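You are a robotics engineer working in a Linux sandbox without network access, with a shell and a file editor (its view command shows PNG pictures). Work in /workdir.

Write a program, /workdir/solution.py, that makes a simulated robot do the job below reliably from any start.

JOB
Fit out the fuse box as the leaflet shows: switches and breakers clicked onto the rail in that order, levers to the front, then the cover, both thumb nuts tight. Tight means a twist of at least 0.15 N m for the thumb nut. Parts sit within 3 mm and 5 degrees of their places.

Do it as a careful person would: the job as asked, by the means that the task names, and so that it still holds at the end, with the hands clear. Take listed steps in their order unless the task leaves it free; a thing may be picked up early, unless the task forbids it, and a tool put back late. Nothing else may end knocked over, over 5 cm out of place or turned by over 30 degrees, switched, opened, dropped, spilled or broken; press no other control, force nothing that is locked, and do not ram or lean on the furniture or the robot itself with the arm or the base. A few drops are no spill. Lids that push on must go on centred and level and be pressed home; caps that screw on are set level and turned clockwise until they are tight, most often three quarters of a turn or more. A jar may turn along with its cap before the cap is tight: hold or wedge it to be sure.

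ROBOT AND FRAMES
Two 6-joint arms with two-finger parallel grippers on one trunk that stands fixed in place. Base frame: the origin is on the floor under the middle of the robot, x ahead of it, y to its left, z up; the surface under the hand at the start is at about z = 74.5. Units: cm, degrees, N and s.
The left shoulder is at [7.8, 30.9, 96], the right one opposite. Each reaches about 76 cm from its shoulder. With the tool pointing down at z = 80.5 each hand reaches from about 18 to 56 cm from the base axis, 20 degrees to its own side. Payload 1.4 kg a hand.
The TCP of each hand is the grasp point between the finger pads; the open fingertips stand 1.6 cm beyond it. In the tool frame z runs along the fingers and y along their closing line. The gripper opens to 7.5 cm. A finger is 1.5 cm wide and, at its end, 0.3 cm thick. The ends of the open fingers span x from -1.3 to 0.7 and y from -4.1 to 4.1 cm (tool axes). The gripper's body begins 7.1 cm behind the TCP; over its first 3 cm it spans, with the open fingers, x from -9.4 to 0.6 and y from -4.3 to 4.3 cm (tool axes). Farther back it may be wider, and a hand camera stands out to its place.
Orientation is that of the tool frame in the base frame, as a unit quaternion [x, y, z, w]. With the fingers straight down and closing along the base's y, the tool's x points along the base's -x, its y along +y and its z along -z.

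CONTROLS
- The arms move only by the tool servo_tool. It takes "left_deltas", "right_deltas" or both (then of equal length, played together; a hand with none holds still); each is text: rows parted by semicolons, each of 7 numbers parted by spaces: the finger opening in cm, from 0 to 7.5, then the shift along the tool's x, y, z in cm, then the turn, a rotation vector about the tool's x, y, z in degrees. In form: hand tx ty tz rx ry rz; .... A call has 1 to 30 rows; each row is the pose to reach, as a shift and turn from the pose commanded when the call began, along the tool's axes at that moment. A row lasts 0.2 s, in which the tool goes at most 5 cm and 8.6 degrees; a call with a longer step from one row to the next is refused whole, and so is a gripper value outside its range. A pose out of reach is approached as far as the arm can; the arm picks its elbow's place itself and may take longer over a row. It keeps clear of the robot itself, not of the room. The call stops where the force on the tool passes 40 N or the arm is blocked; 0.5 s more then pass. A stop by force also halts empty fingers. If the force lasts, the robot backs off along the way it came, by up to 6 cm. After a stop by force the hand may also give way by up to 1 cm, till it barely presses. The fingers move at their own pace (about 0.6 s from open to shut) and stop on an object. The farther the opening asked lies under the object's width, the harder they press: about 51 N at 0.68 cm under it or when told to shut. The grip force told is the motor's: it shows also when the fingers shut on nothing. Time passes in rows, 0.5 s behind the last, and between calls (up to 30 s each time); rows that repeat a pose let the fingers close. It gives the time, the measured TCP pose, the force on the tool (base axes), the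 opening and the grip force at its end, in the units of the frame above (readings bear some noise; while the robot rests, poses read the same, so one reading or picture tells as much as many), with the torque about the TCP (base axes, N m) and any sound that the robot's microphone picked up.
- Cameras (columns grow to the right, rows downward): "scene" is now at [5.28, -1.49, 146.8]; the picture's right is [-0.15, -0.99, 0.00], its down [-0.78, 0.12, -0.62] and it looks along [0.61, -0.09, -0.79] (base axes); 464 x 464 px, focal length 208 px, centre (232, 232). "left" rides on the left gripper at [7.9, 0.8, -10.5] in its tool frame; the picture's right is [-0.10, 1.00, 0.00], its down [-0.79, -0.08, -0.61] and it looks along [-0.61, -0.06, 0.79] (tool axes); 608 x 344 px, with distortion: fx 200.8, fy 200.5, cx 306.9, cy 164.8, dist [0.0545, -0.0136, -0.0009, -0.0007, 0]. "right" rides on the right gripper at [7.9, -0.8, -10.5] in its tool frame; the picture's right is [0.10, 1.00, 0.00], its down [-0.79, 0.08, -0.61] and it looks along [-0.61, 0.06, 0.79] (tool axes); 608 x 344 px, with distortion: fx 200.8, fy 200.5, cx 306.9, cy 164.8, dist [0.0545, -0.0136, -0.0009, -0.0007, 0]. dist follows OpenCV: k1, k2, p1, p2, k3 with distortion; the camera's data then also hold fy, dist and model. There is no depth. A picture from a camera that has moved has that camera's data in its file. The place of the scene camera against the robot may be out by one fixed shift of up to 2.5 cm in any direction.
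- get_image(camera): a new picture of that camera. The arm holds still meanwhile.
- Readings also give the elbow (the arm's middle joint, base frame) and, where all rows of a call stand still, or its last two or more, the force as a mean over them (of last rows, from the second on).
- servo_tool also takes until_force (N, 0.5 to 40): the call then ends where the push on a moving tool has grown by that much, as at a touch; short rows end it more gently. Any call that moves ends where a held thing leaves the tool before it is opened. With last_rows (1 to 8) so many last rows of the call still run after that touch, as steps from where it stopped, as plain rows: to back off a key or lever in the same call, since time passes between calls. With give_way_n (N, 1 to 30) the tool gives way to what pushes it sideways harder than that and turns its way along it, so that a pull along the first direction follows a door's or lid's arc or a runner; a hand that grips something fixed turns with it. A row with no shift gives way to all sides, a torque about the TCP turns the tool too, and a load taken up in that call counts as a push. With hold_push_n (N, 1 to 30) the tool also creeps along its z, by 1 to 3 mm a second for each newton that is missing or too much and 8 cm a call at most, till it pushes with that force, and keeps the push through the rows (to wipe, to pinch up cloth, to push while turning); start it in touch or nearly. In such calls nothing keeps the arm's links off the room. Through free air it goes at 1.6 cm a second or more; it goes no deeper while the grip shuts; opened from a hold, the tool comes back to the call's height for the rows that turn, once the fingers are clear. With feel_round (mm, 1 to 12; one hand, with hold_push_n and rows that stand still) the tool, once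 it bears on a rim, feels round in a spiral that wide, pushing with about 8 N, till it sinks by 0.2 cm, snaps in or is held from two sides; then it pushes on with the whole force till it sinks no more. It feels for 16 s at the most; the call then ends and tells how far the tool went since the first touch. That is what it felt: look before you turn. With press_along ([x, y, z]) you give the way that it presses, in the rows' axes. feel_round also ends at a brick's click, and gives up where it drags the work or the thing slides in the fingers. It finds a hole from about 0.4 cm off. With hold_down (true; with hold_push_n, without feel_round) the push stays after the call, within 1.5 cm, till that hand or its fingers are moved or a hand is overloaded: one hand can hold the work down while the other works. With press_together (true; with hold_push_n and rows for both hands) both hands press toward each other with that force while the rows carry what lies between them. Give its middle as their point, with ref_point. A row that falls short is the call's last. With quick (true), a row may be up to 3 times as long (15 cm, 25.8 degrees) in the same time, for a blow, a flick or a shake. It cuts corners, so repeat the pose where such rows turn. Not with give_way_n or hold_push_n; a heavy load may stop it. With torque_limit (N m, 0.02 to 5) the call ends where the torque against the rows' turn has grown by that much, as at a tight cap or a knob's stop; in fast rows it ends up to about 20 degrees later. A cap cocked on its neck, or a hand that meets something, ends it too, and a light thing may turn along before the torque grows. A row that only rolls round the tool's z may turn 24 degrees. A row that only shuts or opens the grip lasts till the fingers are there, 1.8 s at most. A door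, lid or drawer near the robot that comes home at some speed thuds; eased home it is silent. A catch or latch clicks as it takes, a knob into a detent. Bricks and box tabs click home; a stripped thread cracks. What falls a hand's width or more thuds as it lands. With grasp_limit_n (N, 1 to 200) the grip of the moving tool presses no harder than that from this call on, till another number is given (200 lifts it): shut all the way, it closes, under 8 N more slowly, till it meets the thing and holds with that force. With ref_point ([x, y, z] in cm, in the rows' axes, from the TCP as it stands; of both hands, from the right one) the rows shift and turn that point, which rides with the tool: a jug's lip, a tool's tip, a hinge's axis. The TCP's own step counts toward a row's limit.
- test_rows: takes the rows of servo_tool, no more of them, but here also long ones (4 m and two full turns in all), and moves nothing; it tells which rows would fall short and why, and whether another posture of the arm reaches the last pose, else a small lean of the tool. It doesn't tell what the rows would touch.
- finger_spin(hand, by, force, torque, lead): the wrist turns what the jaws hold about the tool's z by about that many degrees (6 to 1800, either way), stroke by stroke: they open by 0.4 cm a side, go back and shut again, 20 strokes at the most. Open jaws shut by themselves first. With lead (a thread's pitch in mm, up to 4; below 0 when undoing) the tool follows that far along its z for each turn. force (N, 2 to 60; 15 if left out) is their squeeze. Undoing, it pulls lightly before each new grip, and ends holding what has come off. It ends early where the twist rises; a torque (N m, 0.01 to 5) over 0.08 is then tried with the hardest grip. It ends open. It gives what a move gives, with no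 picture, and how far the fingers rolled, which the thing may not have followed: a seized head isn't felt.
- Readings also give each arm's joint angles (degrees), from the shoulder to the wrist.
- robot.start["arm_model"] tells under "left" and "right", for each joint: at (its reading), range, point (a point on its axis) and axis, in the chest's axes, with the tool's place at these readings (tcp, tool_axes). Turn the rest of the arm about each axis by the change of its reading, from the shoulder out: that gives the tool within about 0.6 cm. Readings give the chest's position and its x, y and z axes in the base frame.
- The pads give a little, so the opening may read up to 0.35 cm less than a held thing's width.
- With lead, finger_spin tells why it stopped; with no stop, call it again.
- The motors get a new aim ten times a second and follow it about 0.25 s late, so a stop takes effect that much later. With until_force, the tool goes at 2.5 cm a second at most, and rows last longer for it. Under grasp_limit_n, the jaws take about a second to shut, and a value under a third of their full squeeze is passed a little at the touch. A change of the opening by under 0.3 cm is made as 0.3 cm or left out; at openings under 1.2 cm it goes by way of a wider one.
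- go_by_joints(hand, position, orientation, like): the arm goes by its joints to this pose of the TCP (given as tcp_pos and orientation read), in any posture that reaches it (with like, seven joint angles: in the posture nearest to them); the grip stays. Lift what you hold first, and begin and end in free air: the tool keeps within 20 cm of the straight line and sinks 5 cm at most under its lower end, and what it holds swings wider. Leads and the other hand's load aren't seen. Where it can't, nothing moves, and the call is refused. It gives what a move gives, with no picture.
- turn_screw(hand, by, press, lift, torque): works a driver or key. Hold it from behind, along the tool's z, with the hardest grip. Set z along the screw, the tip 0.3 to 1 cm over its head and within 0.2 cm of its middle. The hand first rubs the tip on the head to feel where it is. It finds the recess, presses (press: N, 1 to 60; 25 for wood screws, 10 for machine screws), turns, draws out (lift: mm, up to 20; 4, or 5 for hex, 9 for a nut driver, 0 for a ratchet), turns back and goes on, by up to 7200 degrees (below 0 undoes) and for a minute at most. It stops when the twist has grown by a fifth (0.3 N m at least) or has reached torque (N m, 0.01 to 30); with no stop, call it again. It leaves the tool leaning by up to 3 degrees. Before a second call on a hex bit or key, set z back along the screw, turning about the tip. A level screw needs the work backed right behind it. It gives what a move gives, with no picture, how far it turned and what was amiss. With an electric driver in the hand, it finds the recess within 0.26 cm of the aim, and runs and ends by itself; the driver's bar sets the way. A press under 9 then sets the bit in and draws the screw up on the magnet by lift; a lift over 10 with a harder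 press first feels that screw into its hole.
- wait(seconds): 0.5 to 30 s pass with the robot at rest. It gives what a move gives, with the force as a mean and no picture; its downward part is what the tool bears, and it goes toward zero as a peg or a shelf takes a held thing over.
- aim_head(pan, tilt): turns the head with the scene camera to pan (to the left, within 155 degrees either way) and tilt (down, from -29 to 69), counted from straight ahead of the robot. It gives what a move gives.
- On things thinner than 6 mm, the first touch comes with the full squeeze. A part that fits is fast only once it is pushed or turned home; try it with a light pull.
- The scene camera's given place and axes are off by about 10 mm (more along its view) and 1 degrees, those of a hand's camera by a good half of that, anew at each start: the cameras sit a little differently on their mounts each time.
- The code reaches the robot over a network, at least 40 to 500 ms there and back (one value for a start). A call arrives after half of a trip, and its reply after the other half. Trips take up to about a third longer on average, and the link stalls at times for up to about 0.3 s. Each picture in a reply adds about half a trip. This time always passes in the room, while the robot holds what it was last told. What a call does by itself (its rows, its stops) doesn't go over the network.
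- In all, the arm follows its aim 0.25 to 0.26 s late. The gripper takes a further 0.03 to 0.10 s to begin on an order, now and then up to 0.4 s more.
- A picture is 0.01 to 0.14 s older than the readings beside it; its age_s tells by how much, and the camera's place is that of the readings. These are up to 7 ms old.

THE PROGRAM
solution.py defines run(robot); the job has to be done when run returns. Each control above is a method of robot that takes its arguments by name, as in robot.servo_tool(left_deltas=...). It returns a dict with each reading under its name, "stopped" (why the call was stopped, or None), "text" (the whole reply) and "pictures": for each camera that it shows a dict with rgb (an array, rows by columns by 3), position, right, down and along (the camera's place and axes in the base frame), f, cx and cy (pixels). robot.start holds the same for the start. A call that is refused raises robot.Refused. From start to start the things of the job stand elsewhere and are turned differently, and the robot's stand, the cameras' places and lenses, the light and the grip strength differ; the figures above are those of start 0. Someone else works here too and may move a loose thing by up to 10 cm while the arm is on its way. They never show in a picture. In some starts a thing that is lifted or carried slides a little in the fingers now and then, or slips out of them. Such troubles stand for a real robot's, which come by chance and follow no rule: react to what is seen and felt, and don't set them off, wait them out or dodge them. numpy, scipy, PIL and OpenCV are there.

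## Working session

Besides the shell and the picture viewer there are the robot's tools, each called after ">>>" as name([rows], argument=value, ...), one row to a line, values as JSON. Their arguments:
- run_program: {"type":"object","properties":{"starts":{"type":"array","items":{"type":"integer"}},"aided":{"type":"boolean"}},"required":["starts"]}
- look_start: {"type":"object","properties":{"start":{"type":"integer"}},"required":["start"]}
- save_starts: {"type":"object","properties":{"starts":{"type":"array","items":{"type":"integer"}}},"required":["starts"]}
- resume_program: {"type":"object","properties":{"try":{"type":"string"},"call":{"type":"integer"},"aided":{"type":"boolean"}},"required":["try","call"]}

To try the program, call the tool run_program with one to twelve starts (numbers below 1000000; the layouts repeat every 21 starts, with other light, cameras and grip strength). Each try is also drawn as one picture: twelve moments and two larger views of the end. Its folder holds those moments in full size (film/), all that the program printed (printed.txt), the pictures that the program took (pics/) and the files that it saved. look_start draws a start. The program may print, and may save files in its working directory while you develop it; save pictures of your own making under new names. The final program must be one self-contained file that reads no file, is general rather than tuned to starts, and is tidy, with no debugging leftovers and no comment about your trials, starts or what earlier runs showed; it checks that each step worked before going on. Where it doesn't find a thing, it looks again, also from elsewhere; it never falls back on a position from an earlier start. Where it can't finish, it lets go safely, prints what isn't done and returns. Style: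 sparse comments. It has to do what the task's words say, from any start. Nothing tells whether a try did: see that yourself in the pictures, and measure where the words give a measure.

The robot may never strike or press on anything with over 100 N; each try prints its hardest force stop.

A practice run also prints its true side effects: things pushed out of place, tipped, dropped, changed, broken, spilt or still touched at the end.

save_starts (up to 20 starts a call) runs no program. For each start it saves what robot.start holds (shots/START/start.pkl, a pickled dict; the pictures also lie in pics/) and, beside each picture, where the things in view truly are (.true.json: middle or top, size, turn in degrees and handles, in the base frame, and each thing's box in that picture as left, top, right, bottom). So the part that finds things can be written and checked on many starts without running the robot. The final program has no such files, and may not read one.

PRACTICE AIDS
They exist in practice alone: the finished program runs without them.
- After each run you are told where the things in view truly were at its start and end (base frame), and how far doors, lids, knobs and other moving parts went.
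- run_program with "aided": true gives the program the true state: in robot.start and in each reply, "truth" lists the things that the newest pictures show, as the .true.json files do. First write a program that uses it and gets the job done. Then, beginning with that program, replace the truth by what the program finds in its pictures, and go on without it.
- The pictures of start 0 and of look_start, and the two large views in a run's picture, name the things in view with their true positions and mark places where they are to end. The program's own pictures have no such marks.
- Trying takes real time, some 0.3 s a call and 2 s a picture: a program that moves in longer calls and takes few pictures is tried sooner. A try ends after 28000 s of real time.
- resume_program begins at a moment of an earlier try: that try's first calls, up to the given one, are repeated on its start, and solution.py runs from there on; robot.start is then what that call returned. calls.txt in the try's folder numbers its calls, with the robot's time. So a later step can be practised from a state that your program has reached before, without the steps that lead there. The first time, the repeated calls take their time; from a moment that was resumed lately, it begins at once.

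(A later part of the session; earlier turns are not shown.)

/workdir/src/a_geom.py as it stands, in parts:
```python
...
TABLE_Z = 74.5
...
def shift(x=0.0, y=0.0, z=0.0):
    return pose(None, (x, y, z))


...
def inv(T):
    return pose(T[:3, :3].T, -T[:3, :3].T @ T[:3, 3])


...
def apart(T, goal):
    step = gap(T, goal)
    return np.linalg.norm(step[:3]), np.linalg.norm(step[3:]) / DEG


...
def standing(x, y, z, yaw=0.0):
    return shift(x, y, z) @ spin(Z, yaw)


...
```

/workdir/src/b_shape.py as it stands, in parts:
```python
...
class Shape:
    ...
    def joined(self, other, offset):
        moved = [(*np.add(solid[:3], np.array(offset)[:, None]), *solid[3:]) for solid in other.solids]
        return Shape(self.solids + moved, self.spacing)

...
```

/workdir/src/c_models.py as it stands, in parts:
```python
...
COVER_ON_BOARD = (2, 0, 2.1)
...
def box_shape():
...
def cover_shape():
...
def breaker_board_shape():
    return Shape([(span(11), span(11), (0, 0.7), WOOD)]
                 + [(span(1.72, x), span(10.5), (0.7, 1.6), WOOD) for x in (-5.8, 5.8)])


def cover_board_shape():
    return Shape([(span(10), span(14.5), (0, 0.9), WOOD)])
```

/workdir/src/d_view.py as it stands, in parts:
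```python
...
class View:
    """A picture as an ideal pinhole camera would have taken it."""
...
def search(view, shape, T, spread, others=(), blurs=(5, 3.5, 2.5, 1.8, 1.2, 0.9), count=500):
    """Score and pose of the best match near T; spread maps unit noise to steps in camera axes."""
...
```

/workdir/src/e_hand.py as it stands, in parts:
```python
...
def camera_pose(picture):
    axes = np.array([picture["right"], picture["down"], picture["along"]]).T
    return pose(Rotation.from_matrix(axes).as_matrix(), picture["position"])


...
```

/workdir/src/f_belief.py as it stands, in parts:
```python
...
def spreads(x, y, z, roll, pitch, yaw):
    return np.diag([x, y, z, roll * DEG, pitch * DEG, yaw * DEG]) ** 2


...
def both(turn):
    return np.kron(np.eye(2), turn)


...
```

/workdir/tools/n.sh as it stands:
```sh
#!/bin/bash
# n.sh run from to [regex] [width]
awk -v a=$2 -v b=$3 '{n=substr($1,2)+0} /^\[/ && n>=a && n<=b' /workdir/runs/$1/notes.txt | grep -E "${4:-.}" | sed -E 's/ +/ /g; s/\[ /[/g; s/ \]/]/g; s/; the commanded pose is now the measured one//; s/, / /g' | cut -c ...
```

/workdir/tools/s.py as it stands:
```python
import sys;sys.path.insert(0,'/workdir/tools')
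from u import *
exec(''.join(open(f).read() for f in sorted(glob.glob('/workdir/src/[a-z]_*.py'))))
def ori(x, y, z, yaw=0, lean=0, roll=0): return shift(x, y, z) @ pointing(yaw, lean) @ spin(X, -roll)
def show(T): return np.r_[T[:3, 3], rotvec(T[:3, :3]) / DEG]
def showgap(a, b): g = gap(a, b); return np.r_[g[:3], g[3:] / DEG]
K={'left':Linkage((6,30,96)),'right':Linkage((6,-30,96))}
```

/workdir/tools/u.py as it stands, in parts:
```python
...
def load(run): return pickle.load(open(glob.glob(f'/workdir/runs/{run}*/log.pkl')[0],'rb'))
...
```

View /workdir/start0/pics/000_scene.png

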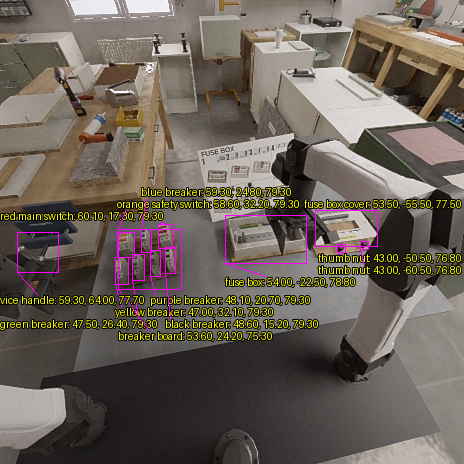

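View /workdir/runs/012_start0/film.png

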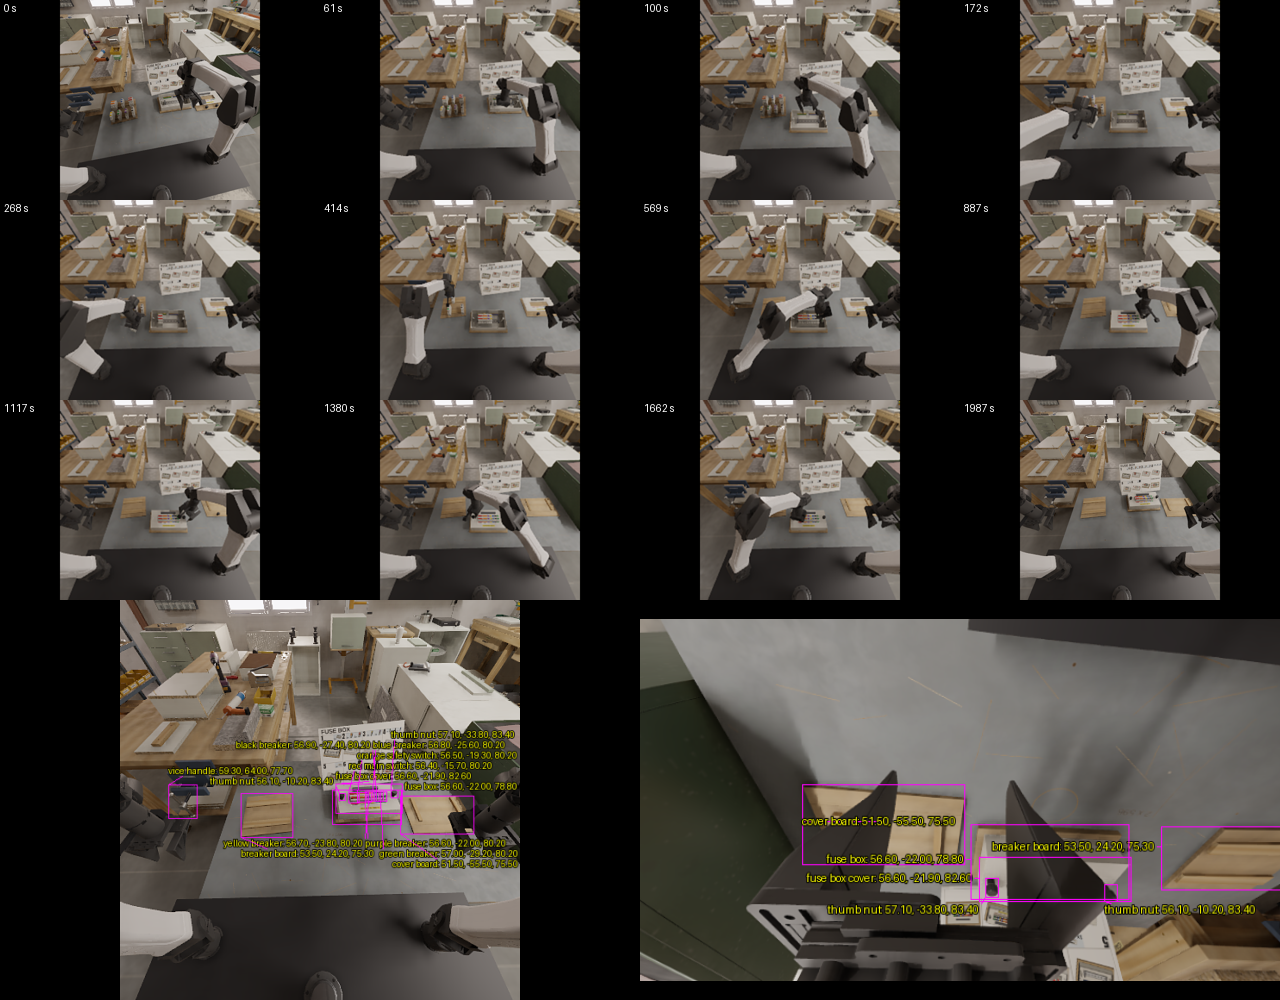

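```bash
cd /workdir && tools/n.sh 012_start0 0 75 'STEP|RANK|BOX|SETBACK|pic|NOFIT' 220 | head -90; cat shots/1/pics/000_scene.true.json | head -c 3000
```

```text
[0] STEP survey fuse box
[5] pic 0 52
[6] pic scene
[8] pic right
[8] RANK fuse box 2 [58.1 -21.9 81.1] t12 y-1 [2.4]; cpu 12
[10] pic right
[10] RANK fuse box 5 [58. -21.3 80.7] t11 y-2 [2.4 1.9]; cpu 15
[12] pic right
[12] NOFIT cover board q0.49/86/x3 q0.49/86/x3 at [53.5 -55.97 74.5 0. 0. 1.18] chg [0. 0. 0. 0. 0. 0.] 0.3s
[12] RANK cover 3 [54.4 -56. 77.3] t1 y-2 [3.2]; cpu 16
[12] NOFIT cover board q0.49/86/x3 q0.49/86/x3 at [53.5 -55.97 74.5 0. 0. 1.18] chg [0. 0. 0. 0. 0. 0.] 0.1s
[14] pic right
[14] NOFIT cover board q0.46/79/x1 q0.46/79/x0 at [53.5 -55.97 74.5 0. 0. 1.18] chg [0. 0. 0. 0. 0. 0.] 0.2s
[14] RANK cover 3 [54.4 -55.9 77.5] t0 y-2 [3.2 3.4]; cpu 18
[16] pic right
[16] RANK thumb nut 43 [44. -60.8 76.6] t1 y90 [2.6]; [44.1 -50.8 76.4] t1 y-30 [2.]; [43.9 -60.6 77.] t108 y-58 [1.6]; cpu 21
[16] RANK thumb nut 43 [44. -60.8 76.6] t1 y90 [2.6]; [44.1 -50.8 76.4] t1 y-30 [2.]; [43.9 -60.6 77.] t108 y-58 [1.6]; cpu 23
[18] pic right
[18] RANK thumb nut 43 [43.9 -60.8 76.7] t1 y90 [2.6 2.4]; [43.9 -50.7 76.7] t0 y-30 [2. 2.3]; [44.1 -60.3 77.] t111 y-61 [1.7 0.3]; cpu 27
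[18] RANK thumb nut 22 [43.9 -50.7 76.7] t0 y-30 [2. 2.3]; [43.8 -50.9 77.3] t170 y-122 [0.9 0.1]; [43.4 -51.2 77.5] t95 y36 [-0.3 1.3]; cpu 31
[18] STEP fetch_box fuse box
[20] pic right
[20] BOX [54.8 -22.01 74.52 0. 0.03 1.49] TRUE [0. 0. 4.3] yaw 0.0 tilt 0 box [54. -22.5] 0
[29] pic right
[29] BOX [37.94 -7.95 74.53 0.01 0.03 -0.12] TRUE [0. 0. 4.3] yaw 0.0 tilt 0 box [37.5 -8.4] -1
[31] pic right
[31] BOX [38.03 -7.82 74.53 0.01 0.03 -0.5] TRUE [0. 0. 4.3] yaw 0.0 tilt 0 box [37.5 -8.4] -1
[40] pic right
[40] BOX [37.99 -6.22 74.53 0.01 0.03 -1.25] TRUE [-0. 0. 4.3] yaw 0.0 tilt 0 box [37.5 -6.7] -1
[43] pic left
[43] RANK fuse box 8 [37.4 -7.9 79.] t3 y1 [1.5]; cpu 36
[45] pic left
[45] RANK fuse box 6 [37.5 -7.8 78.9] t3 y1 [1.5 1.8]; cpu 39
[47] pic left
[47] NOFIT breaker board q0.56/140/x0 q0.56/140/x0 at [53.87 24.18 74.5 0. 0. 6.81] chg [0. 0. 0. 0. 0. 0.] 0.3s
[47] RANK red part 6 [60.7 17.8 78.8] t2 y8 [1.5]; [63.9 16.3 75.6] t3 y-169 [0.5]; cpu 41
[47] RANK orange part 4 [58.3 32.7 79.4] t1 y7 [1.8]; cpu 44
[47] RANK purple part 3 [48.4 20.7 79.2] t1 y8 [1.7]; [48.4 20.7 79.3] t1 y-172 [0.5]; cpu 45
[47] RANK yellow part 3 [46.7 32. 79.9] t6 y-171 [0.3]; cpu 46
[47] RANK blue part 3 [59.5 25.3 79.1] t2 y8 [1.1]; cpu 47
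[47] RANK green part 4 [47.6 26.5 79.3] t2 y8 [1.3]; [47.4 26.5 80.1] t6 y-173 [0.4]; [47.8 26.4 78.9] t5 y-172 [0.1]; cpu 47
[47] RANK black part 4 [49.2 15.3 79.] t0 y8 [1.4]; [49.2 15.3 79.2] t4 y-174 [0.1]; cpu 49
[47] NOFIT breaker board q0.56/140/x0 q0.56/140/x0 at [53.87 24.18 74.5 0. 0. 6.81] chg [0. 0. 0. 0. 0. 0.] 0.2s
[49] pic left
[49] NOFIT breaker board q0.37/151/x0 q0.36/151/x0 at [53.87 24.18 74.5 0. 0. 6.81] chg [0. 0. 0. 0. 0. 0.] 0.3s
[49] RANK red part 8 [60.7 18. 78.8] t1 y8 [1.5 1.2]; [63.9 16.3 75.6] t3 y-169 [0.4 -0.2]; cpu 51
[49] RANK orange part 5 [58.4 32.9 79.2] t0 y8 [1.8 1.4]; [58.5 32.9 79.3] t6 y-171 [0.5 0.4]; cpu 54
[49] RANK purple part 7 [48.5 20.8 79.2] t1 y8 [1.7 1.1]; [48.3 20.7 79.7] t4 y-172 [0.5 0.5]; cpu 55
[49] RANK yellow part 3 [46.8 32.1 79.3] t1 y8 [-0.3 1.3]; [46.7 32. 79.9] t6 y-171 [0.2 -0.1]; cpu 56
[49] RANK blue part 5 [59.5 25.4 79.1] t1 y7 [1.2 1.]; [61.4 26.2 77.2] t7 y-173 [-0.2 0.3]; cpu 56
[49] RANK green part 6 [47.6 26.5 79.2] t0 y8 [1.3 1.]; [47.4 26.2 80.] t6 y-171 [0.4 0.4]; cpu 57
[49] RANK black part 7 [49.4 15.3 78.9] t2 y8 [1.4 1.2]; [50.2 14.6 77.5] t9 y-168 [-0. 0.5]; [49.3 15.4 79.2] t5 y-172 [0.2 0.]; cpu 59
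[49] NOFIT breaker board q0.55/82/x0 q0.55/82/x0 at [53.87 24.18 74.5 0. 0. 6.81] chg [0. 0. 0. 0. 0. 0.] 0.1s
[51] pic left
[51] RANK yellow part 5 [47.1 32.4 79.4] t1 y9 [-0.2 1.2 0.7]; [46.9 32.5 79.8] t7 y-171 [0.2 -0.1 0.1]; cpu 64
[51] STEP fit_breaker red part
[53] pic left
[53] NOFIT breaker board q0.33/21/x3 q0.35/22/x1 at [54.15 24.76 74.5 -0.02 0. 7.79] chg [0. 0. 0. 0. 0. 0.] 0.2s
[56] pic left
[62] pic left
[62] NOFIT breaker board q0.55/26/x0 q0.48/26/x0 at [53.81 24.48 74.5 -0.01 -0. 5.88] chg [0. 0. 0. 0. 0. 0.] 0.1s
[66] pic left
[73] pic left
{"time_s": 0.0, "things": [{"name": "fuse box cover", "centre": [49.3, -36.0, 77.5], "size": [27.0, 15.0, 1.9], "yaw": -92.0, "tilt": 0, "foot_top_z": [76.6, 78.5], "box": [293, 211, 374, 251]}, {"name": "red main switch", "centre": [51.6, 36.5, 79.3], "size": [3.6, 8.2, 7.3], "yaw": -91.0, "tilt": 0, "foot_top_z": [75.6, 82.9], "box": [125, 203, 145, 229]}, {"name": "orange safety switch", "centre": [52.0, 51.5, 79.3], "size": [3.6, 8.2, 7.3], "yaw": -91.0, "tilt": 0, "foot_top_z": [75.6, 82.9], "box": [84, 201, 107, 227]}, {"name": "purple breaker", "centre": [40.1, 41.3, 79.3], "size": [1.8, 8.2, 7.3], "yaw": -91.0, "tilt": 0, "foot_top_z": [75.6, 82.9], "box": [103, 229, 122, 256]}, {"name": "yellow breaker", "centre": [40.4, 52.8, 79.3], "size": [1.8, 8.2, 7.3], "yaw": -91.0, "tilt": 0, "foot_top_z": [75.6, 82.9], "box": [68, 227, 89, 254]}, {"name": "blue breaker", "centre": [51.8, 44.0, 79.3], "size": [1.8, 8.2, 7.3], "yaw": -91.0, "tilt": 0, "foot_top_z": [75.6, 82.9], "box": [107, 202, 124, 228]}, {"name": "black breaker", "centre": [40.0, 35.8, 79.3], "size": [1.8, 8.2, 7.3], "yaw": -91.0, "tilt": 0, "foot_top_z": [75.6, 82.9], "box": [119, 229, 137, 257]}, {"name": "green breaker", "centre": [40.3, 47.1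, 79.3], "size": [1.8, 8.2, 7.3], "yaw": -91.0, "tilt": 0, "foot_top_z": [75.6, 82.9], "box": [85, 228, 106, 255]}, {"name": "thumb nut", "centre": [37.6, -30.5, 76.6], "size": [2.4, 2.4, 2.9], "yaw": -171.0, "tilt": 90, "foot_top_z": [75.4, 77.8], "box": [317, 253, 326, 263]}, {"name": "thumb nut", "centre": [35.0, -42.9, 75.6], "size": [2.4, 2.4, 2.9], "yaw": 179.0, "tilt": 75, "foot_top_z": [73.6, 77.6], "box": [353, 264, 365, 272]}, {"name": "breaker board", "centre": [46.0, 44.1, 75.3], "size": [22.0, 22.0, 1.6], "yaw": -91.0, "tilt": 0, "foot_top_z": [74.5, 76.1], "box": [72, 207, 152, 262]}, {"name": "fuse box", "centre": [49.0, -2.5, 78.8], "size": [30.0, 18.0, 8.5], "yaw": -90.0, "tilt": 0, "foot_top_z": [74.5, 83.0], "box": [197, 202, 273, 253]}, {"name": "cover board", "centre": [47.3, -35.9, 75.5], "size": [29.0, 20.0, 2.1], "yaw": -92.0, "tilt": 0, "foot_top_z": [74.5, 76.6], "box": [292, 223, 378, 265]}]}
```

```bash
cd /workdir && tools/n.sh 012_start0 380 560 'finge|REL|STEP|SETBACK' 420 | sed -E 's/box \[[^]]*\] -?[0-9]+//g' | head -90
```

```text
[380] finge r t=747.0 [37.5 -15.89 85.61] F [0.53 -0.33 0.0] g 7.47 0.0 {'hand': 'right' 'by': 720 'torque': 0.22 'lead': 1.0} fingers rolled: 630.0 | strokes: 5
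[382] REL thumb nut [-0.05 -0.02 0.39 0.39 0.17 0.] TRUE [7.13 -43.58 2.3] yaw 2.0 tilt 0  TRUE [0.11 -11.8 9.2] yaw 3.0 tilt 0 
[387] finge r t=819.8 [37.41 -15.91 85.79] F [-0.15 -0.41 0.02] g 7.5 0.0 {'hand': 'right' 'by': 720 'torque': 0.22 'lead': 1.0} fingers rolled: 450.0 | strokes: 4
[389] REL thumb nut [-0.07 -0.02 0.33 0.47 0.21 -0.08] TRUE [7.13 -43.58 2.3] yaw 2.0 tilt 0  TRUE [0.11 -11.8 9.1] yaw -86.0 tilt 0 
[392] finge r t=886.6 [36.86 -16.19 85.34] F [0.26 -0.08 -1.18] g 3.69 0.0 {'hand': 'right' 'by': 720 'torque': 0.22 'lead': 1.0} fingers rolled: 720.0 | strokes: 6
[394] REL thumb nut [-0.1 -0.02 0.26 0.43 0.2 0.09] TRUE [7.13 -43.58 2.3] yaw 2.0 tilt 0  TRUE [0.11 -11.7 9.] yaw -81.0 tilt 0 
[398] finge r t=935.2 [37.33 -16.73 85.45] F [0.06 0.38 0.19] g 3.68 0.1 {'hand': 'right' 'by': 720 'torque': 0.22 'lead': 1.0} the twist at the wrist rose to the torque asked for fingers rolled: 372.0 | strokes: 5 | stopped: the twist at the wrist rose to the torque asked for
[400] REL thumb nut [-0.1 -0.03 0.19 0.44 0.15 -0.05] TRUE [7.13 -43.58 2.3] yaw 2.0 tilt 0  TRUE [0.11 -11.7 8.9] yaw 261.0 tilt 0 
[405] finge r t=987.7 [38.06 -16.15 85.77] F [1.0 -0.46 -0.26] g 7.49 0.1 {'hand': 'right' 'by': 120 'torque': 0.22 'lead': 1.0} fingers rolled: 120.0 | strokes: 3
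[407] REL thumb nut [-0.07 -0.02 0.13 0.37 0.1 0.16] TRUE [7.13 -43.68 2.3] yaw 2.0 tilt 0  TRUE [0.11 -11.8 8.9] yaw 260.0 tilt 0 
[412] finge r t=1041.5 [37.14 -16.47 85.02] F [-0.21 -0.12 0.17] g 5.67 0.1 {'hand': 'right' 'by': 720 'torque': 0.22 'lead': 1.0} the twist at the wrist rose to the torque asked for fingers rolled: 140.0 | strokes: 5 | stopped: the twist at the wrist rose to the torque asked for
[414] REL thumb nut [-0.07 -0.02 0.09 0.38 0.09 0.19] TRUE [7.13 -43.68 2.3] yaw 2.0 tilt 0  TRUE [0.11 -11.8 8.9] yaw 260.0 tilt 0 
[419] finge r t=1117.2 [37.5 -16.76 85.62] F [0.12 -0.28 0.48] g 7.5 0.0 {'hand': 'right' 'by': 120 'torque': 0.22 'lead': 1.0} fingers rolled: 120.0 | strokes: 4
[421] REL thumb nut [-0.05 -0.02 0.06 0.38 0.12 0.03] TRUE [7.13 -43.68 2.3] yaw 2.0 tilt 0  TRUE [0.11 -11.8 8.9] yaw 256.0 tilt 0 
[424] finge r t=1151.5 [37.4 -16.57 85.2] F [-0.17 0.26 -0.26] g 5.6 0.1 {'hand': 'right' 'by': 720 'torque': 0.22 'lead': 1.0} the twist at the wrist rose to the torque asked for fingers rolled: 48.0 | strokes: 2 | stopped: the twist at the wrist rose to the torque asked for
[426] REL thumb nut [-0.02 0. 0.03 0.36 0.14 -0.02] TRUE [7.13 -43.68 2.3] yaw 2.0 tilt 0  TRUE [0.11 -11.8 8.9] yaw 255.0 tilt 0 
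[429] finge r t=1178.9 [37.22 -16.48 85.19] F [0.44 -0.01 -0.2] g 3.64 0.1 {'hand': 'right' 'by': 120 'torque': 0.22 'lead': 1.0} fingers rolled: 120.0 | strokes: 3
[431] REL thumb nut [-0.02 0. 0.01 0.35 0.17 -0.09] TRUE [7.13 -43.68 2.3] yaw 2.0 tilt 0  TRUE [0.11 -11.8 8.9] yaw 254.0 tilt 0 
[436] finge r t=1207.8 [37.26 -16.33 84.96] F [0.53 0.44 0.2] g 3.71 0.0 {'hand': 'right' 'by': 720 'torque': 0.22 'lead': 1.0} the twist at the wrist rose to the torque asked for fingers rolled: 38.0 | strokes: 2 | stopped: the twist at the wrist rose to the torque asked for
[438] REL thumb nut [-0.01 -0.01 -0.01 0.34 0.18 0.11] TRUE [7.13 -43.68 2.3] yaw 2.0 tilt 0  TRUE [0.11 -11.8 8.9] yaw 254.0 tilt 0 
[438] SETBACK the nut did not run down its thread
[448] REL thumb nut [-0.01 -0.01 -0.02 0.13 -0.17 -29.38] TRUE [7.13 -43.68 2.3] yaw 2.0 tilt 0  TRUE [0.11 -11.8 8.9] yaw 254.0 tilt 0 
[451] finge r t=1305.8 [36.77 -16.2 84.74] F [-0.57 0.21 0.56] g 7.47 0.0 {'hand': 'right' 'by': 720 'torque': 0.22 'lead': 1.0} the twist at the wrist rose to the torque asked for fingers rolled: 157.0 | strokes: 5 | stopped: the twist at the wrist rose to the torque asked for
[453] REL thumb nut [-0. -0.02 -0.03 0.13 -0.14 -29.1] TRUE [6.27 -43.8 2.3] yaw 1.0 tilt 0  TRUE [-0.19 -11.81 8.9] yaw 251.0 tilt 0 
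[458] finge r t=1334.0 [37.45 -16.88 85.67] F [-0.54 0.12 -0.06] g 3.61 0.0 {'hand': 'right' 'by': 120 'torque': 0.22 'lead': 1.0} the twist at the wrist rose to the torque asked for fingers rolled: 54.0 | strokes: 2 | stopped: the twist at the wrist rose to the torque asked for
[460] REL thumb nut [0.02 0. -0.06 0.13 -0.1 -29.24] TRUE [6.27 -43.8 2.3] yaw 1.0 tilt 0  TRUE [-0.19 -11.81 8.9] yaw 251.0 tilt 0 
[460] STEP fit_nut thumb nut
[463] REL thumb nut [6.92 -55.97 -6.8 0.2 -0.14 -28.59] TRUE [6.27 -43.8 2.3] yaw 1.0 tilt 0  TRUE [-0.19 -11.81 8.9] yaw 251.0 tilt 0 
[466] REL thumb nut [6.86 -56. -6.81 0.23 -0.15 -28.6] TRUE [6.27 -43.8 2.3] yaw 1.0 tilt 0  TRUE [-0.19 -11.81 8.9] yaw 251.0 tilt 0 
[471] REL thumb nut [6.75 -55.83 -4.87 0.56 0.23 -28.32] TRUE [6.26 -43.7 4.2] yaw 0.0 tilt 0  TRUE [-0.19 -11.81 8.9] yaw 251.0 tilt 0 
[474] REL thumb nut [-0.52 -0.43 3.98 -0.48 0.49 0.3] TRUE [-0.5 11.39 12.8] yaw 29.0 tilt 1  TRUE [-0.19 -11.81 8.9] yaw 251.0 tilt 0 
[478] REL thumb nut [-0.05 0.03 1.78 -0.03 -0.13 0.25] TRUE [-0.01 11.8 10.7] yaw 29.0 tilt 0  TRUE [-0.19 -11.81 8.9] yaw 251.0 tilt 0 
[483] REL thumb nut [-0.02 -0.06 1.49 -0.09 -0.04 0.23] TRUE [-0. 11.7 10.3] yaw 29.0 tilt 0  TRUE [-0.19 -11.81 8.9] yaw 251.0 tilt 0 
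[485] REL thumb nut [0.01 0.01 0.48 -0.13 0.2 -0.13] TRUE [0.19 11.81 9.4] yaw 28.0 tilt 0  TRUE [-0.09 -11.8 8.9] yaw 251.0 tilt 0 
[489] REL thumb nut [0.07 -0.04 0.42 0.31 0.4 -0.16] TRUE [0.19 11.81 9.4] yaw 28.0 tilt 0  TRUE [-0.09 -11.8 8.9] yaw 251.0 tilt 0 
[492] REL thumb nut [0.12 -0.06 0.3 0.27 0.26 -0.4] TRUE [0.19 11.81 9.4] yaw 28.0 tilt 0  TRUE [-0.09 -11.8 8.9] yaw 251.0 tilt 0 
[495] finge l t=1450.7 [37.77 4.44 84.31] F [-0.27 -0.06 -0.14] g 3.71 0.0 {'hand': 'left' 'by': 720 'torque': 0.22 'lead': 1.0} fingers rolled: 720.0 | strokes: 6
[497] REL thumb nut [0.11 -0.08 0.18 0.3 0.41 -0.28] TRUE [0.19 11.81 9.2] yaw 31.0 tilt 0  TRUE [-0.09 -11.8 8.9] yaw 251.0 tilt 0 
[501] finge l t=1512.8 [37.67 4.59 84.01] F [0.73 -0.44 -0.23] g 3.69 0.1 {'hand': 'left' 'by': 720 'torque': 0.22 'lead': 1.0} fingers rolled: 720.0 | strokes: 6
[503] REL thumb nut [0.1 -0.06 0.09 0.37 0.44 -0.22] TRUE [0.09 11.8 9.1] yaw 38.0 tilt 0  TRUE [-0.19 -11.81 8.9] yaw 251.0 tilt 0 
[508] finge l t=1575.3 [37.62 4.58 84.25] F [0.09 -0.1 -0.59] g 3.71 0.0 {'hand': 'left' 'by': 720 'torque': 0.22 'lead': 1.0} fingers rolled: 720.0 | strokes: 6
[510] REL thumb nut [0.08 -0.03 0. 0.31 0.44 -0.16] TRUE [0.09 11.8 8.9] yaw 44.0 tilt 0  TRUE [-0.19 -11.81 8.9] yaw 251.0 tilt 0 
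[513] finge l t=1629.3 [37.67 4.62 84.61] F [-0.09 0.46 0.13] g 7.49 0.0 {'hand': 'left' 'by': 720 'torque': 0.22 'lead': 1.0} the twist at the wrist rose to the torque asked for fingers rolled: 152.0 | strokes: 4 | stopped: the twist at the wrist rose to the torque asked for
[515] REL thumb nut [0.1 -0.05 -0.06 0.29 0.44 -0.14] TRUE [-0.11 11.8 8.9] yaw 17.0 tilt 0  TRUE [0.01 -11.81 8.9] yaw 252.0 tilt 0 
[520] finge l t=1661.6 [37.31 4.43 84.45] F [-0.25 0.13 -0.04] g 3.61 0.1 {'hand': 'left' 'by': 120 'torque': 0.22 'lead': 1.0} fingers rolled: 120.0 | strokes: 3
[522] REL thumb nut [0.11 -0.06 -0.12 0.3 0.45 -0.35] TRUE [-0.11 11.8 8.9] yaw 16.0 tilt 0  TRUE [0.01 -11.81 8.9] yaw 252.0 tilt 0 
[527] finge l t=1691.9 [37.59 4.36 84.65] F [0.29 -0.21 -0.02] g 3.61 0.0 {'hand': 'left' 'by': 720 'torque': 0.22 'lead': 1.0} the twist at the wrist rose to the torque asked for fingers rolled: 62.0 | strokes: 2 | stopped: the twist at the wrist rose to the torque asked for
[529] REL thumb nut [0.12 -0.07 -0.16 0.33 0.43 -0.41] TRUE [-0.11 11.8 8.9] yaw 16.0 tilt 0  TRUE [0.01 -11.81 8.9] yaw 252.0 tilt 0 
[533] finge l t=1759.3 [37.41 4.46 84.62] F [-0.14 0.14 -0.06] g 7.49 0.1 {'hand': 'left' 'by': 120 'torque': 0.22 'lead': 1.0} fingers rolled: 120.0 | strokes: 5
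[535] REL thumb nut [0.13 -0.08 -0.2 0.35 0.47 -0.42] TRUE [-0.11 11.8 8.9] yaw 15.0 tilt 0  TRUE [0.01 -11.81 8.9] yaw 252.0 tilt 0 
[540] finge l t=1810.5 [37.71 4.62 84.7] F [0.7 -0.48 0.1] g 5.69 0.1 {'hand': 'left' 'by': 720 'torque': 0.22 'lead': 1.0} the twist at the wrist rose to the torque asked for fingers rolled: 103.0 | strokes: 5 | stopped: the twist at the wrist rose to the torque asked for
[542] REL thumb nut [0.15 -0.09 -0.22 0.35 0.45 -0.24] TRUE [-0.11 11.8 8.9] yaw 14.0 tilt 0  TRUE [0.01 -11.81 8.9] yaw 252.0 tilt 0 
[547] finge l t=1883.2 [37.47 4.89 84.54] F [0.5 0.5 0.46] g 7.46 0.1 {'hand': 'left' 'by': 120 'torque': 0.22 'lead': 1.0} the twist at the wrist rose to the torque asked for fingers rolled: 100.0 | strokes: 5 | stopped: the twist at the wrist rose to the torque asked for
[549] REL thumb nut [0.16 -0.09 -0.24 0.36 0.43 -0.19] TRUE [-0.11 11.8 8.9] yaw 11.0 tilt 0  TRUE [0.01 -11.81 8.9] yaw 252.0 tilt 0 
[549] STEP return_box fuse box
```

```bash
cd /workdir && tools/n.sh 012_start0 549 600 'servo|BOX|STEP|SETBACK' 150; tools/n.sh 012_start1 0 40 'servo|BOX|STEP|SETBACK|RANK' 170 | head -50
```

```text
[549] STEP return_box fuse box
[550] servo l t=1887.2 [37.19 4.21 88.68] F [1.5 -1.3 0.0] g 4.46 0.1 
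[551] servo l t=1889.2 [37.14 8.43 88.97] F [-0.8 1.3 -0.2] g 0.0 35.9 
[552] servo l t=1890.7 [37.01 8.35 85.4] F [-1.5 0.3 0.1] g 0.0 36.2 
[553] BOX [37.54 -6.51 74.62 0.02 0.13 -0.95] TRUE [0. -0. 4.3] yaw 0.0 tilt 0 box [37.5 -6.6] -2
[554] servo l t=1893.6 [37.14 8.18 80.37] F [0.6 0.4 0.8] g 0.0 36.4 
[555] servo l t=1896.2 [37.0 6.73 80.43] F [-0.9 11.2 0.2] g 0.0 36.2 
[556] servo l t=1900.1 [36.91 -5.82 80.8] F [-1.0 9.0 -1.0] g 0.0 36.7 
[557] servo l t=1901.8 [36.94 -5.67 80.75] F [1.4 -0.5 0.9] g 0.0 36.3 
[558] servo l t=1902.8 [36.52 -4.81 79.98] F [0.0 -1.2 -0.1] g 0.0 36.1 
[559] servo l t=1904.5 [36.32 -4.95 87.68] F [1.1 0.4 -1.7] g 0.0 36.4 
[560] servo l t=1908.4 [25.16 43.67 96.32] F [1.3 1.6 -0.3] g 7.47 0.0 
[561] servo r t=1911.1 [36.88 -17.79 94.54] F [0.3 -0.4 -0.4] g 7.47 0.0 
[562] BOX [37.77 -18.93 74.61 0.02 0.13 -0.42] TRUE [0. 0. 4.3] yaw 0.0 tilt 0 box [37.6 -19.1] -1
[563] servo r t=1915.0 [23.73 -45.62 97.39] F [-0.9 1.3 -1.4] g 7.47 0.1 
[564] servo l t=1918.7 [36.58 -4.06 87.52] F [-1.6 1.1 -0.2] g 0.0 38.0 
[565] servo l t=1919.9 [36.81 -4.3 85.74] F [-1.5 0.6 0.0] g 0.0 37.7 
[566] BOX [37.83 -18.98 74.62 0.03 0.13 -0.42] TRUE [0. 0. 4.3] yaw 0.0 tilt 0 box [37.6 -19.1] -1
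[567] servo l t=1922.8 [36.93 -4.58 80.7] F [0.4 -1.2 0.4] g 0.0 38.1 
[568] servo l t=1925.8 [36.97 -5.94 80.98] F [2.1 10.5 1.5] g 0.0 37.2 
[569] servo l t=1927.9 [36.82 -10.01 81.11] F [-1.3 8.4 -2.3] g 0.0 36.8 
[570] servo l t=1929.5 [36.89 -9.87 80.87] F [1.6 0.6 0.1] g 0.0 37.4 
[571] servo l t=1930.5 [36.47 -9.06 80.09] F [2.4 -2.2 -0.4] g 0.0 37.3 
[572] servo l t=1932.2 [36.33 -9.19 87.85] F [-0.4 0.6 -0.5] g 0.0 37.3 
[573] servo l t=1936.3 [25.28 43.69 96.34] F [0.3 0.5 -1.1] g 7.47 0.0 
[574] servo r t=1938.8 [37.19 -22.44 94.79] F [-0.9 -0.8 -0.8] g 7.47 0.0 
[575] BOX [37.88 -23.05 74.61 0.03 0.13 -0.02] TRUE [0. 0. 4.3] yaw 0.0 tilt 0 box [37.6 -23.2] -1
[576] servo r t=1943.1 [26.79 -20.16 86.81] F [0.4 0.7 0.7] g 0.0 35.8 
[577] BOX [38.1 -23.11 74.62 0.01 0.13 0.02] TRUE [0. 0. 4.3] yaw 0.0 tilt 0 box [37.6 -23.2] -1
[578] servo r t=1945.8 [27.21 -20.05 82.06] F [-0.1 -0.2 -0.1] g 0.0 35.6 
[579] servo r t=1948.8 [29.24 -20.77 82.61] F [-9.8 -0.6 2.4] g 0.0 35.6 
[580] servo r t=1952.9 [42.27 -20.5 83.82] F [-8.1 0.6 -1.6] g 0.0 36.0 
[581] servo r t=1954.8 [42.17 -20.22 82.43] F [-0.5 0.9 -0.9] g 0.0 36.3 
[582] servo r t=1955.8 [41.06 -20.45 82.26] F [1.1 0.9 -0.7] g 0.0 35.7 
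[583] servo r t=1957.4 [40.94 -20.46 87.99] F [-0.8 -1.2 -0.3] g 0.0 36.2 
[584] servo r t=1960.7 [49.8 -21.4 95.16] F [-0.6 0.8 -0.6] g 7.47 0.0 
[585] BOX [51.48 -22.39 74.61 0.02 0.12 -3.07] TRUE [0. 0. 4.3] yaw 0.0 tilt 0 box [50.8 -22.6] -3
[586] servo r t=1964.7 [40.87 -24.32 87.37] F [1.0 0.5 -0.3] g 0.0 39.6 
[587] BOX [51.38 -22.37 74.62 0.02 0.12 -3.03] TRUE [0. 0. 4.3] yaw 0.0 tilt 0 box [50.8 -22.6] -3
[588] servo r t=1967.5 [40.69 -24.17 82.85] F [-0.1 0.0 -0.1] g 0.0 39.3 
[589] servo r t=1970.9 [42.38 -24.42 83.2] F [-9.2 -1.3 -1.3] g 0.0 39.1 
[590] servo r t=1973.2 [48.15 -24.03 84.68] F [-6.7 -1.1 -0.9] g 0.0 39.6 
[591] servo r t=1975.0 [48.26 -23.76 82.75] F [-1.2 0.7 0.3] g 0.0 39.5 
[592] servo r t=1976.1 [46.93 -23.88 82.11] F [0.2 -0.3 -0.7] g 0.0 39.2 
[593] servo r t=1977.6 [46.86 -23.7 87.69] F [1.2 0.6 0.2] g 0.0 38.8 
[594] servo r t=1981.1 [53.54 -21.45 95.37] F [-1.5 -0.4 -0.6] g 7.46 0.1 
[595] BOX [57.26 -21.65 74.61 0.02 0.12 2.86] TRUE [0. 0. 4.3] yaw 0.0 tilt 0 box [56.6 -22.] 2
[596] servo r t=1983.5 [53.62 -21.41 95.43] F [1.3 0.13 0.36] g 7.46 0.0 
[597] servo r t=1986.6 [23.6 -46.04 97.33] F [0.6 -0.2 0.4] g 7.46 0.1 
[0] STEP survey fuse box
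[1] servo l t=1.9 [21.29 51.14 97.02] F [-0.27 0.07 0.09] g 7.51 0.1 
[2] servo r t=3.3 [26.58 -6.34 101.63] F [-0.08 -0.09 -0.14] g 7.51 0.1 
[3] servo r t=6.3 [24.95 -43.65 97.05] F [1.3 -0.2 0.5] g 7.51 0.0 
[4] servo l t=7.8 [24.99 43.5 96.97] F [0.9 1.0 1.2] g 7.51 0.1 
[7] servo r t=21.1 [44.55 -0.66 93.04] F [2.7 0.8 -0.3] g 7.51 0.1 
[8] RANK fuse box 8 [49.4 -2.4 78.8] t1 y-2 [2.6]; cpu 12
[9] servo r t=27.4 [45.19 -4.2 92.21] F [1.3 1.7 0.6] g 7.51 0.0 
[10] RANK fuse box 9 [49.3 -2.2 78.8] t1 y-1 [2.6 2.1]; [49.2 -4.7 78.8] t1 y-1 [0.2 0.2]; cpu 16
[11] servo r t=33.2 [45.08 -4.31 101.98] F [1.6 1.3 2.1] g 7.51 0.0 
[12] servo r t=36.8 [24.95 -43.53 102.35] F [0.6 -0.2 0.8] g 7.51 0.0 
[13] servo r t=38.2 [24.77 -43.55 97.28] F [1.5 -0.6 0.8] g 7.51 0.1 
[14] servo l t=40.1 [42.63 47.13 90.54] F [-2.1 -0.3 -0.5] g 7.51 0.1 
[15] RANK cover 0 cpu 17
[16] servo l t=43.7 [43.45 46.25 90.78] F [0.1 -0.1 -0.5] g 7.51 0.1 
[17] RANK cover 0 cpu 22
[18] servo l t=51.2 [36.84 47.6 88.89] F [0.2 -0.1 0.4] g 7.51 0.1 
[19] RANK cover 0 cpu 23
[20] servo l t=55.1 [52.1 51.07 90.57] F [-3.3 -1.8 -0.3] g 7.51 0.1 
[21] RANK cover 0 cpu 23
[22] servo l t=60.0 [42.9 32.87 90.77] F [1.9 -0.6 -0.2] g 7.51 0.1 
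[23] RANK cover 0 cpu 26
[24] servo l t=65.9 [27.29 49.62 90.34] F [0.7 -0.6 0.0] g 7.51 0.2 
[25] RANK cover 0 cpu 26
[26] servo l t=69.5 [53.0 32.91 90.38] F [-4.0 -0.5 -1.1] g 7.51 0.0 
[27] RANK cover 0 cpu 30
[28] servo l t=76.5 [26.05 32.58 91.67] F [1.8 0.2 1.2] g 7.51 0.0 left hand out of reach approached as far as the arm can: row 8 (row 8: the arm would meet the robot's b
[29] RANK cover 0 cpu 31
[29] SETBACK not found: cover
[30] servo l t=79.2 [33.51 47.85 84.94] F [-0.6 -0.2 -0.2] g 7.51 0.0 
[31] RANK thumb nut 36 [43.1 55.1 76.6] t92 y-144 [0.4]; [44.2 47.4 77.] t78 y-11 [0.3]; [42.7 54.8 77.] t3 y-58 [0.2]; cpu 35
[31] RANK thumb nut 36 [43.1 55.1 76.6] t92 y-144 [0.4]; [44.2 47.4 77.] t78 y-11 [0.3]; [42.7 54.8 77.] t3 y-58 [0.2]; cpu 38
[32] servo l t=89.3 [42.43 55.57 84.74] F [-1.0 -1.0 -0.7] g 7.51 0.1 
[33] RANK thumb nut 15 [57. 52.6 75.7] t88 y-141 [0.5 0.1]; cpu 45
[33] RANK thumb nut 15 [57. 52.6 75.7] t88 y-141 [0.5 0.1]; cpu 51
[34] servo l t=105.0 [54.23 51.26 83.13] F [-3.7 -1.0 -0.8] g 7.51 0.1 
[35] RANK thumb nut 21 [75.9 58.8 76.] t167 y-166 [-0. -0. 0.2]; cpu 59
[35] RANK thumb nut 21 [75.9 58.8 76.] t167 y-166 [-0. -0. 0.2]; cpu 66
[36] servo l t=122.4 [68.57 55.58 81.31] F [-3.3 -0.4 0.7] g 7.51 0.0 
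[37] RANK thumb nut 1 cpu 71
[37] RANK thumb nut 1 cpu 77
[38] servo l t=138.3 [34.76 50.18 84.35] F [0.8 1.1 0.3] g 7.51 0.1 
[39] RANK thumb nut 3 [34.2 41.4 77.9] t48 y175 [-0. -0. -0. 0.1]; cpu 84
[39] RANK thumb nut 3 [34.2 41.4 77.9] t48 y175 [-0. -0. -0. 0.1]; cpu 91
[40] servo l t=156.1 [33.46 40.55 86.26] F [1.1 0.2 -0.5] g 7.51 0.0 
```

```bash
cd /workdir && cat > /tmp/ov.py <<'E'
exec(open('tools/s.py').read())
import time
def truthpose(tr,name):
    for t in tr:
        if t['name']==name: return standing(t['centre'][0], t['centre'][1], t['foot_top_z'][0], t['yaw'] + 90)
shapes={'fuse box':box_shape(),'breaker board':breaker_board_shape(),'cover board':cover_board_shape().joined(cover_shape(),COVER_ON_BOARD)}
import json
seen=set()
for r in sorted(glob.glob('runs/00[6-9]*')+glob.glob('runs/01*')):
    d=pickle.load(open(f'{r}/log.pkl','rb'))
    for e in d['log']:
        if 'scene' in e['r'].get('pictures',{}): break
    else: continue
    st=int(r.split('start')[1]); 
    if (st,r[5:8]=='012') in seen: continue
    seen.add((st,r[5:8]=='012'))
    tr=e['r']['truth']+d['start']['truth']
    p=e['r']['pictures']['scene'];view=View(p);camera=inv(camera_pose(p));t0=time.time()
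    spread = both(camera[:3, :3]) @ np.sqrt(spreads(2.5, 2.5, 0.5, 0, 0, 7))
    ch=[]
    for name,shape in shapes.items():
        c=[]
        for y in range(-70,71,5):
            s,T=max((search(view, shape, camera @ shift(x,y,TABLE_Z), spread, (), (2.5, 2.1, 1.2), 80) for x in range(34,66,5)), key=lambda s: s[0])
            c.append((s,inv(camera)@T))
        ch.append(c)
    ok=sorted((t for t in itertools.product(*ch) if np.diff(np.sort([T[1,3] for _,T in t])).min()>24),key=lambda t:-sum(s for s,_ in t))
    best=ok[0]; sec=next(t for t in ok if max(apart(a[1],b[1])[0] for a,b in zip(t,best))>10)
    print(r[5:],*[f"{s:.2f} {showgap(truthpose(tr,n),T)[[0,1,5]].round(1) if truthpose(tr,n) is not None else show(T)[[0,1,5]].round(1)}" for (s,T),n in zip(best,shapes)],'| 2nd',*[f'{s:.2f}@{T[1,3]:.0f}' for s,T in sec],'%.0fs'%(time.time()-t0))
E
python3 /tmp/ov.py
```

```text
010_start0 0.25 [0.7 0.4 0.4] 0.18 [-0.6  0.2  0.8] 0.19 [ 1.5 -0.2  1.4] | 2nd 0.25@-22 0.11@55 0.19@-56 10s
010_start12 0.24 [ 1.8 -0.4  0.1] 0.21 [ 1.7  0.4 -0.6] 0.29 [ 1.3 -1.1  0.7] | 2nd 0.24@-3 0.09@66 0.29@-37 9s
010_start7 0.24 [-2.9  0.4 -0.2] 0.21 [-3.   0.3 -0.2] 0.25 [-4.2  0.6 -0.7] | 2nd 0.24@-7 0.09@68 0.25@-40 10s
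011_start1 0.25 [-1.6  2.   1.2] 0.18 [-2.8  2.1  0.5] 0.27 [-1.9  2.2  0.1] | 2nd 0.25@-1 0.08@78 0.27@-34 10s
011_start11 0.25 [ 55.3 -11.7   2.2] 0.19 [ 0.7  0.4 -0.7] 0.24 [1.4 0.9 0.8] | 2nd 0.25@-12 0.09@64 0.24@-45 9s
011_start18 0.26 [-0.1  0.9  1.1] 0.20 [-0.2  0.8 -0.5] 0.26 [0.5 0.2 0.9] | 2nd 0.26@-17 0.11@60 0.26@-50 9s
011_start2 0.25 [4.8 3.4 0.8] 0.19 [3.9 4.4 0.7] 0.25 [4.3 2.8 0.9] | 2nd 0.25@-9 0.10@69 0.25@-44 10s
011_start8 0.24 [49.6 -5.  -0.3] 0.18 [-0.3 -2.1  0.7] 0.25 [ 0.3 -3.5  0.5] | 2nd 0.24@-5 0.09@72 0.25@-39 9s
012_start0 0.25 [0.5 0.6 0.8] 0.20 [-0.6  0.2  0.8] 0.19 [ 1.1 -0.3  1.2] | 2nd 0.25@-22 0.13@55 0.19@-56 9s
012_start1 0.25 [-1.6  2.   1.2] 0.17 [-2.5  2.6 -0.9] 0.27 [-1.3  1.6 -0.2] | 2nd 0.25@-1 0.07@60 0.27@-34 10s
```

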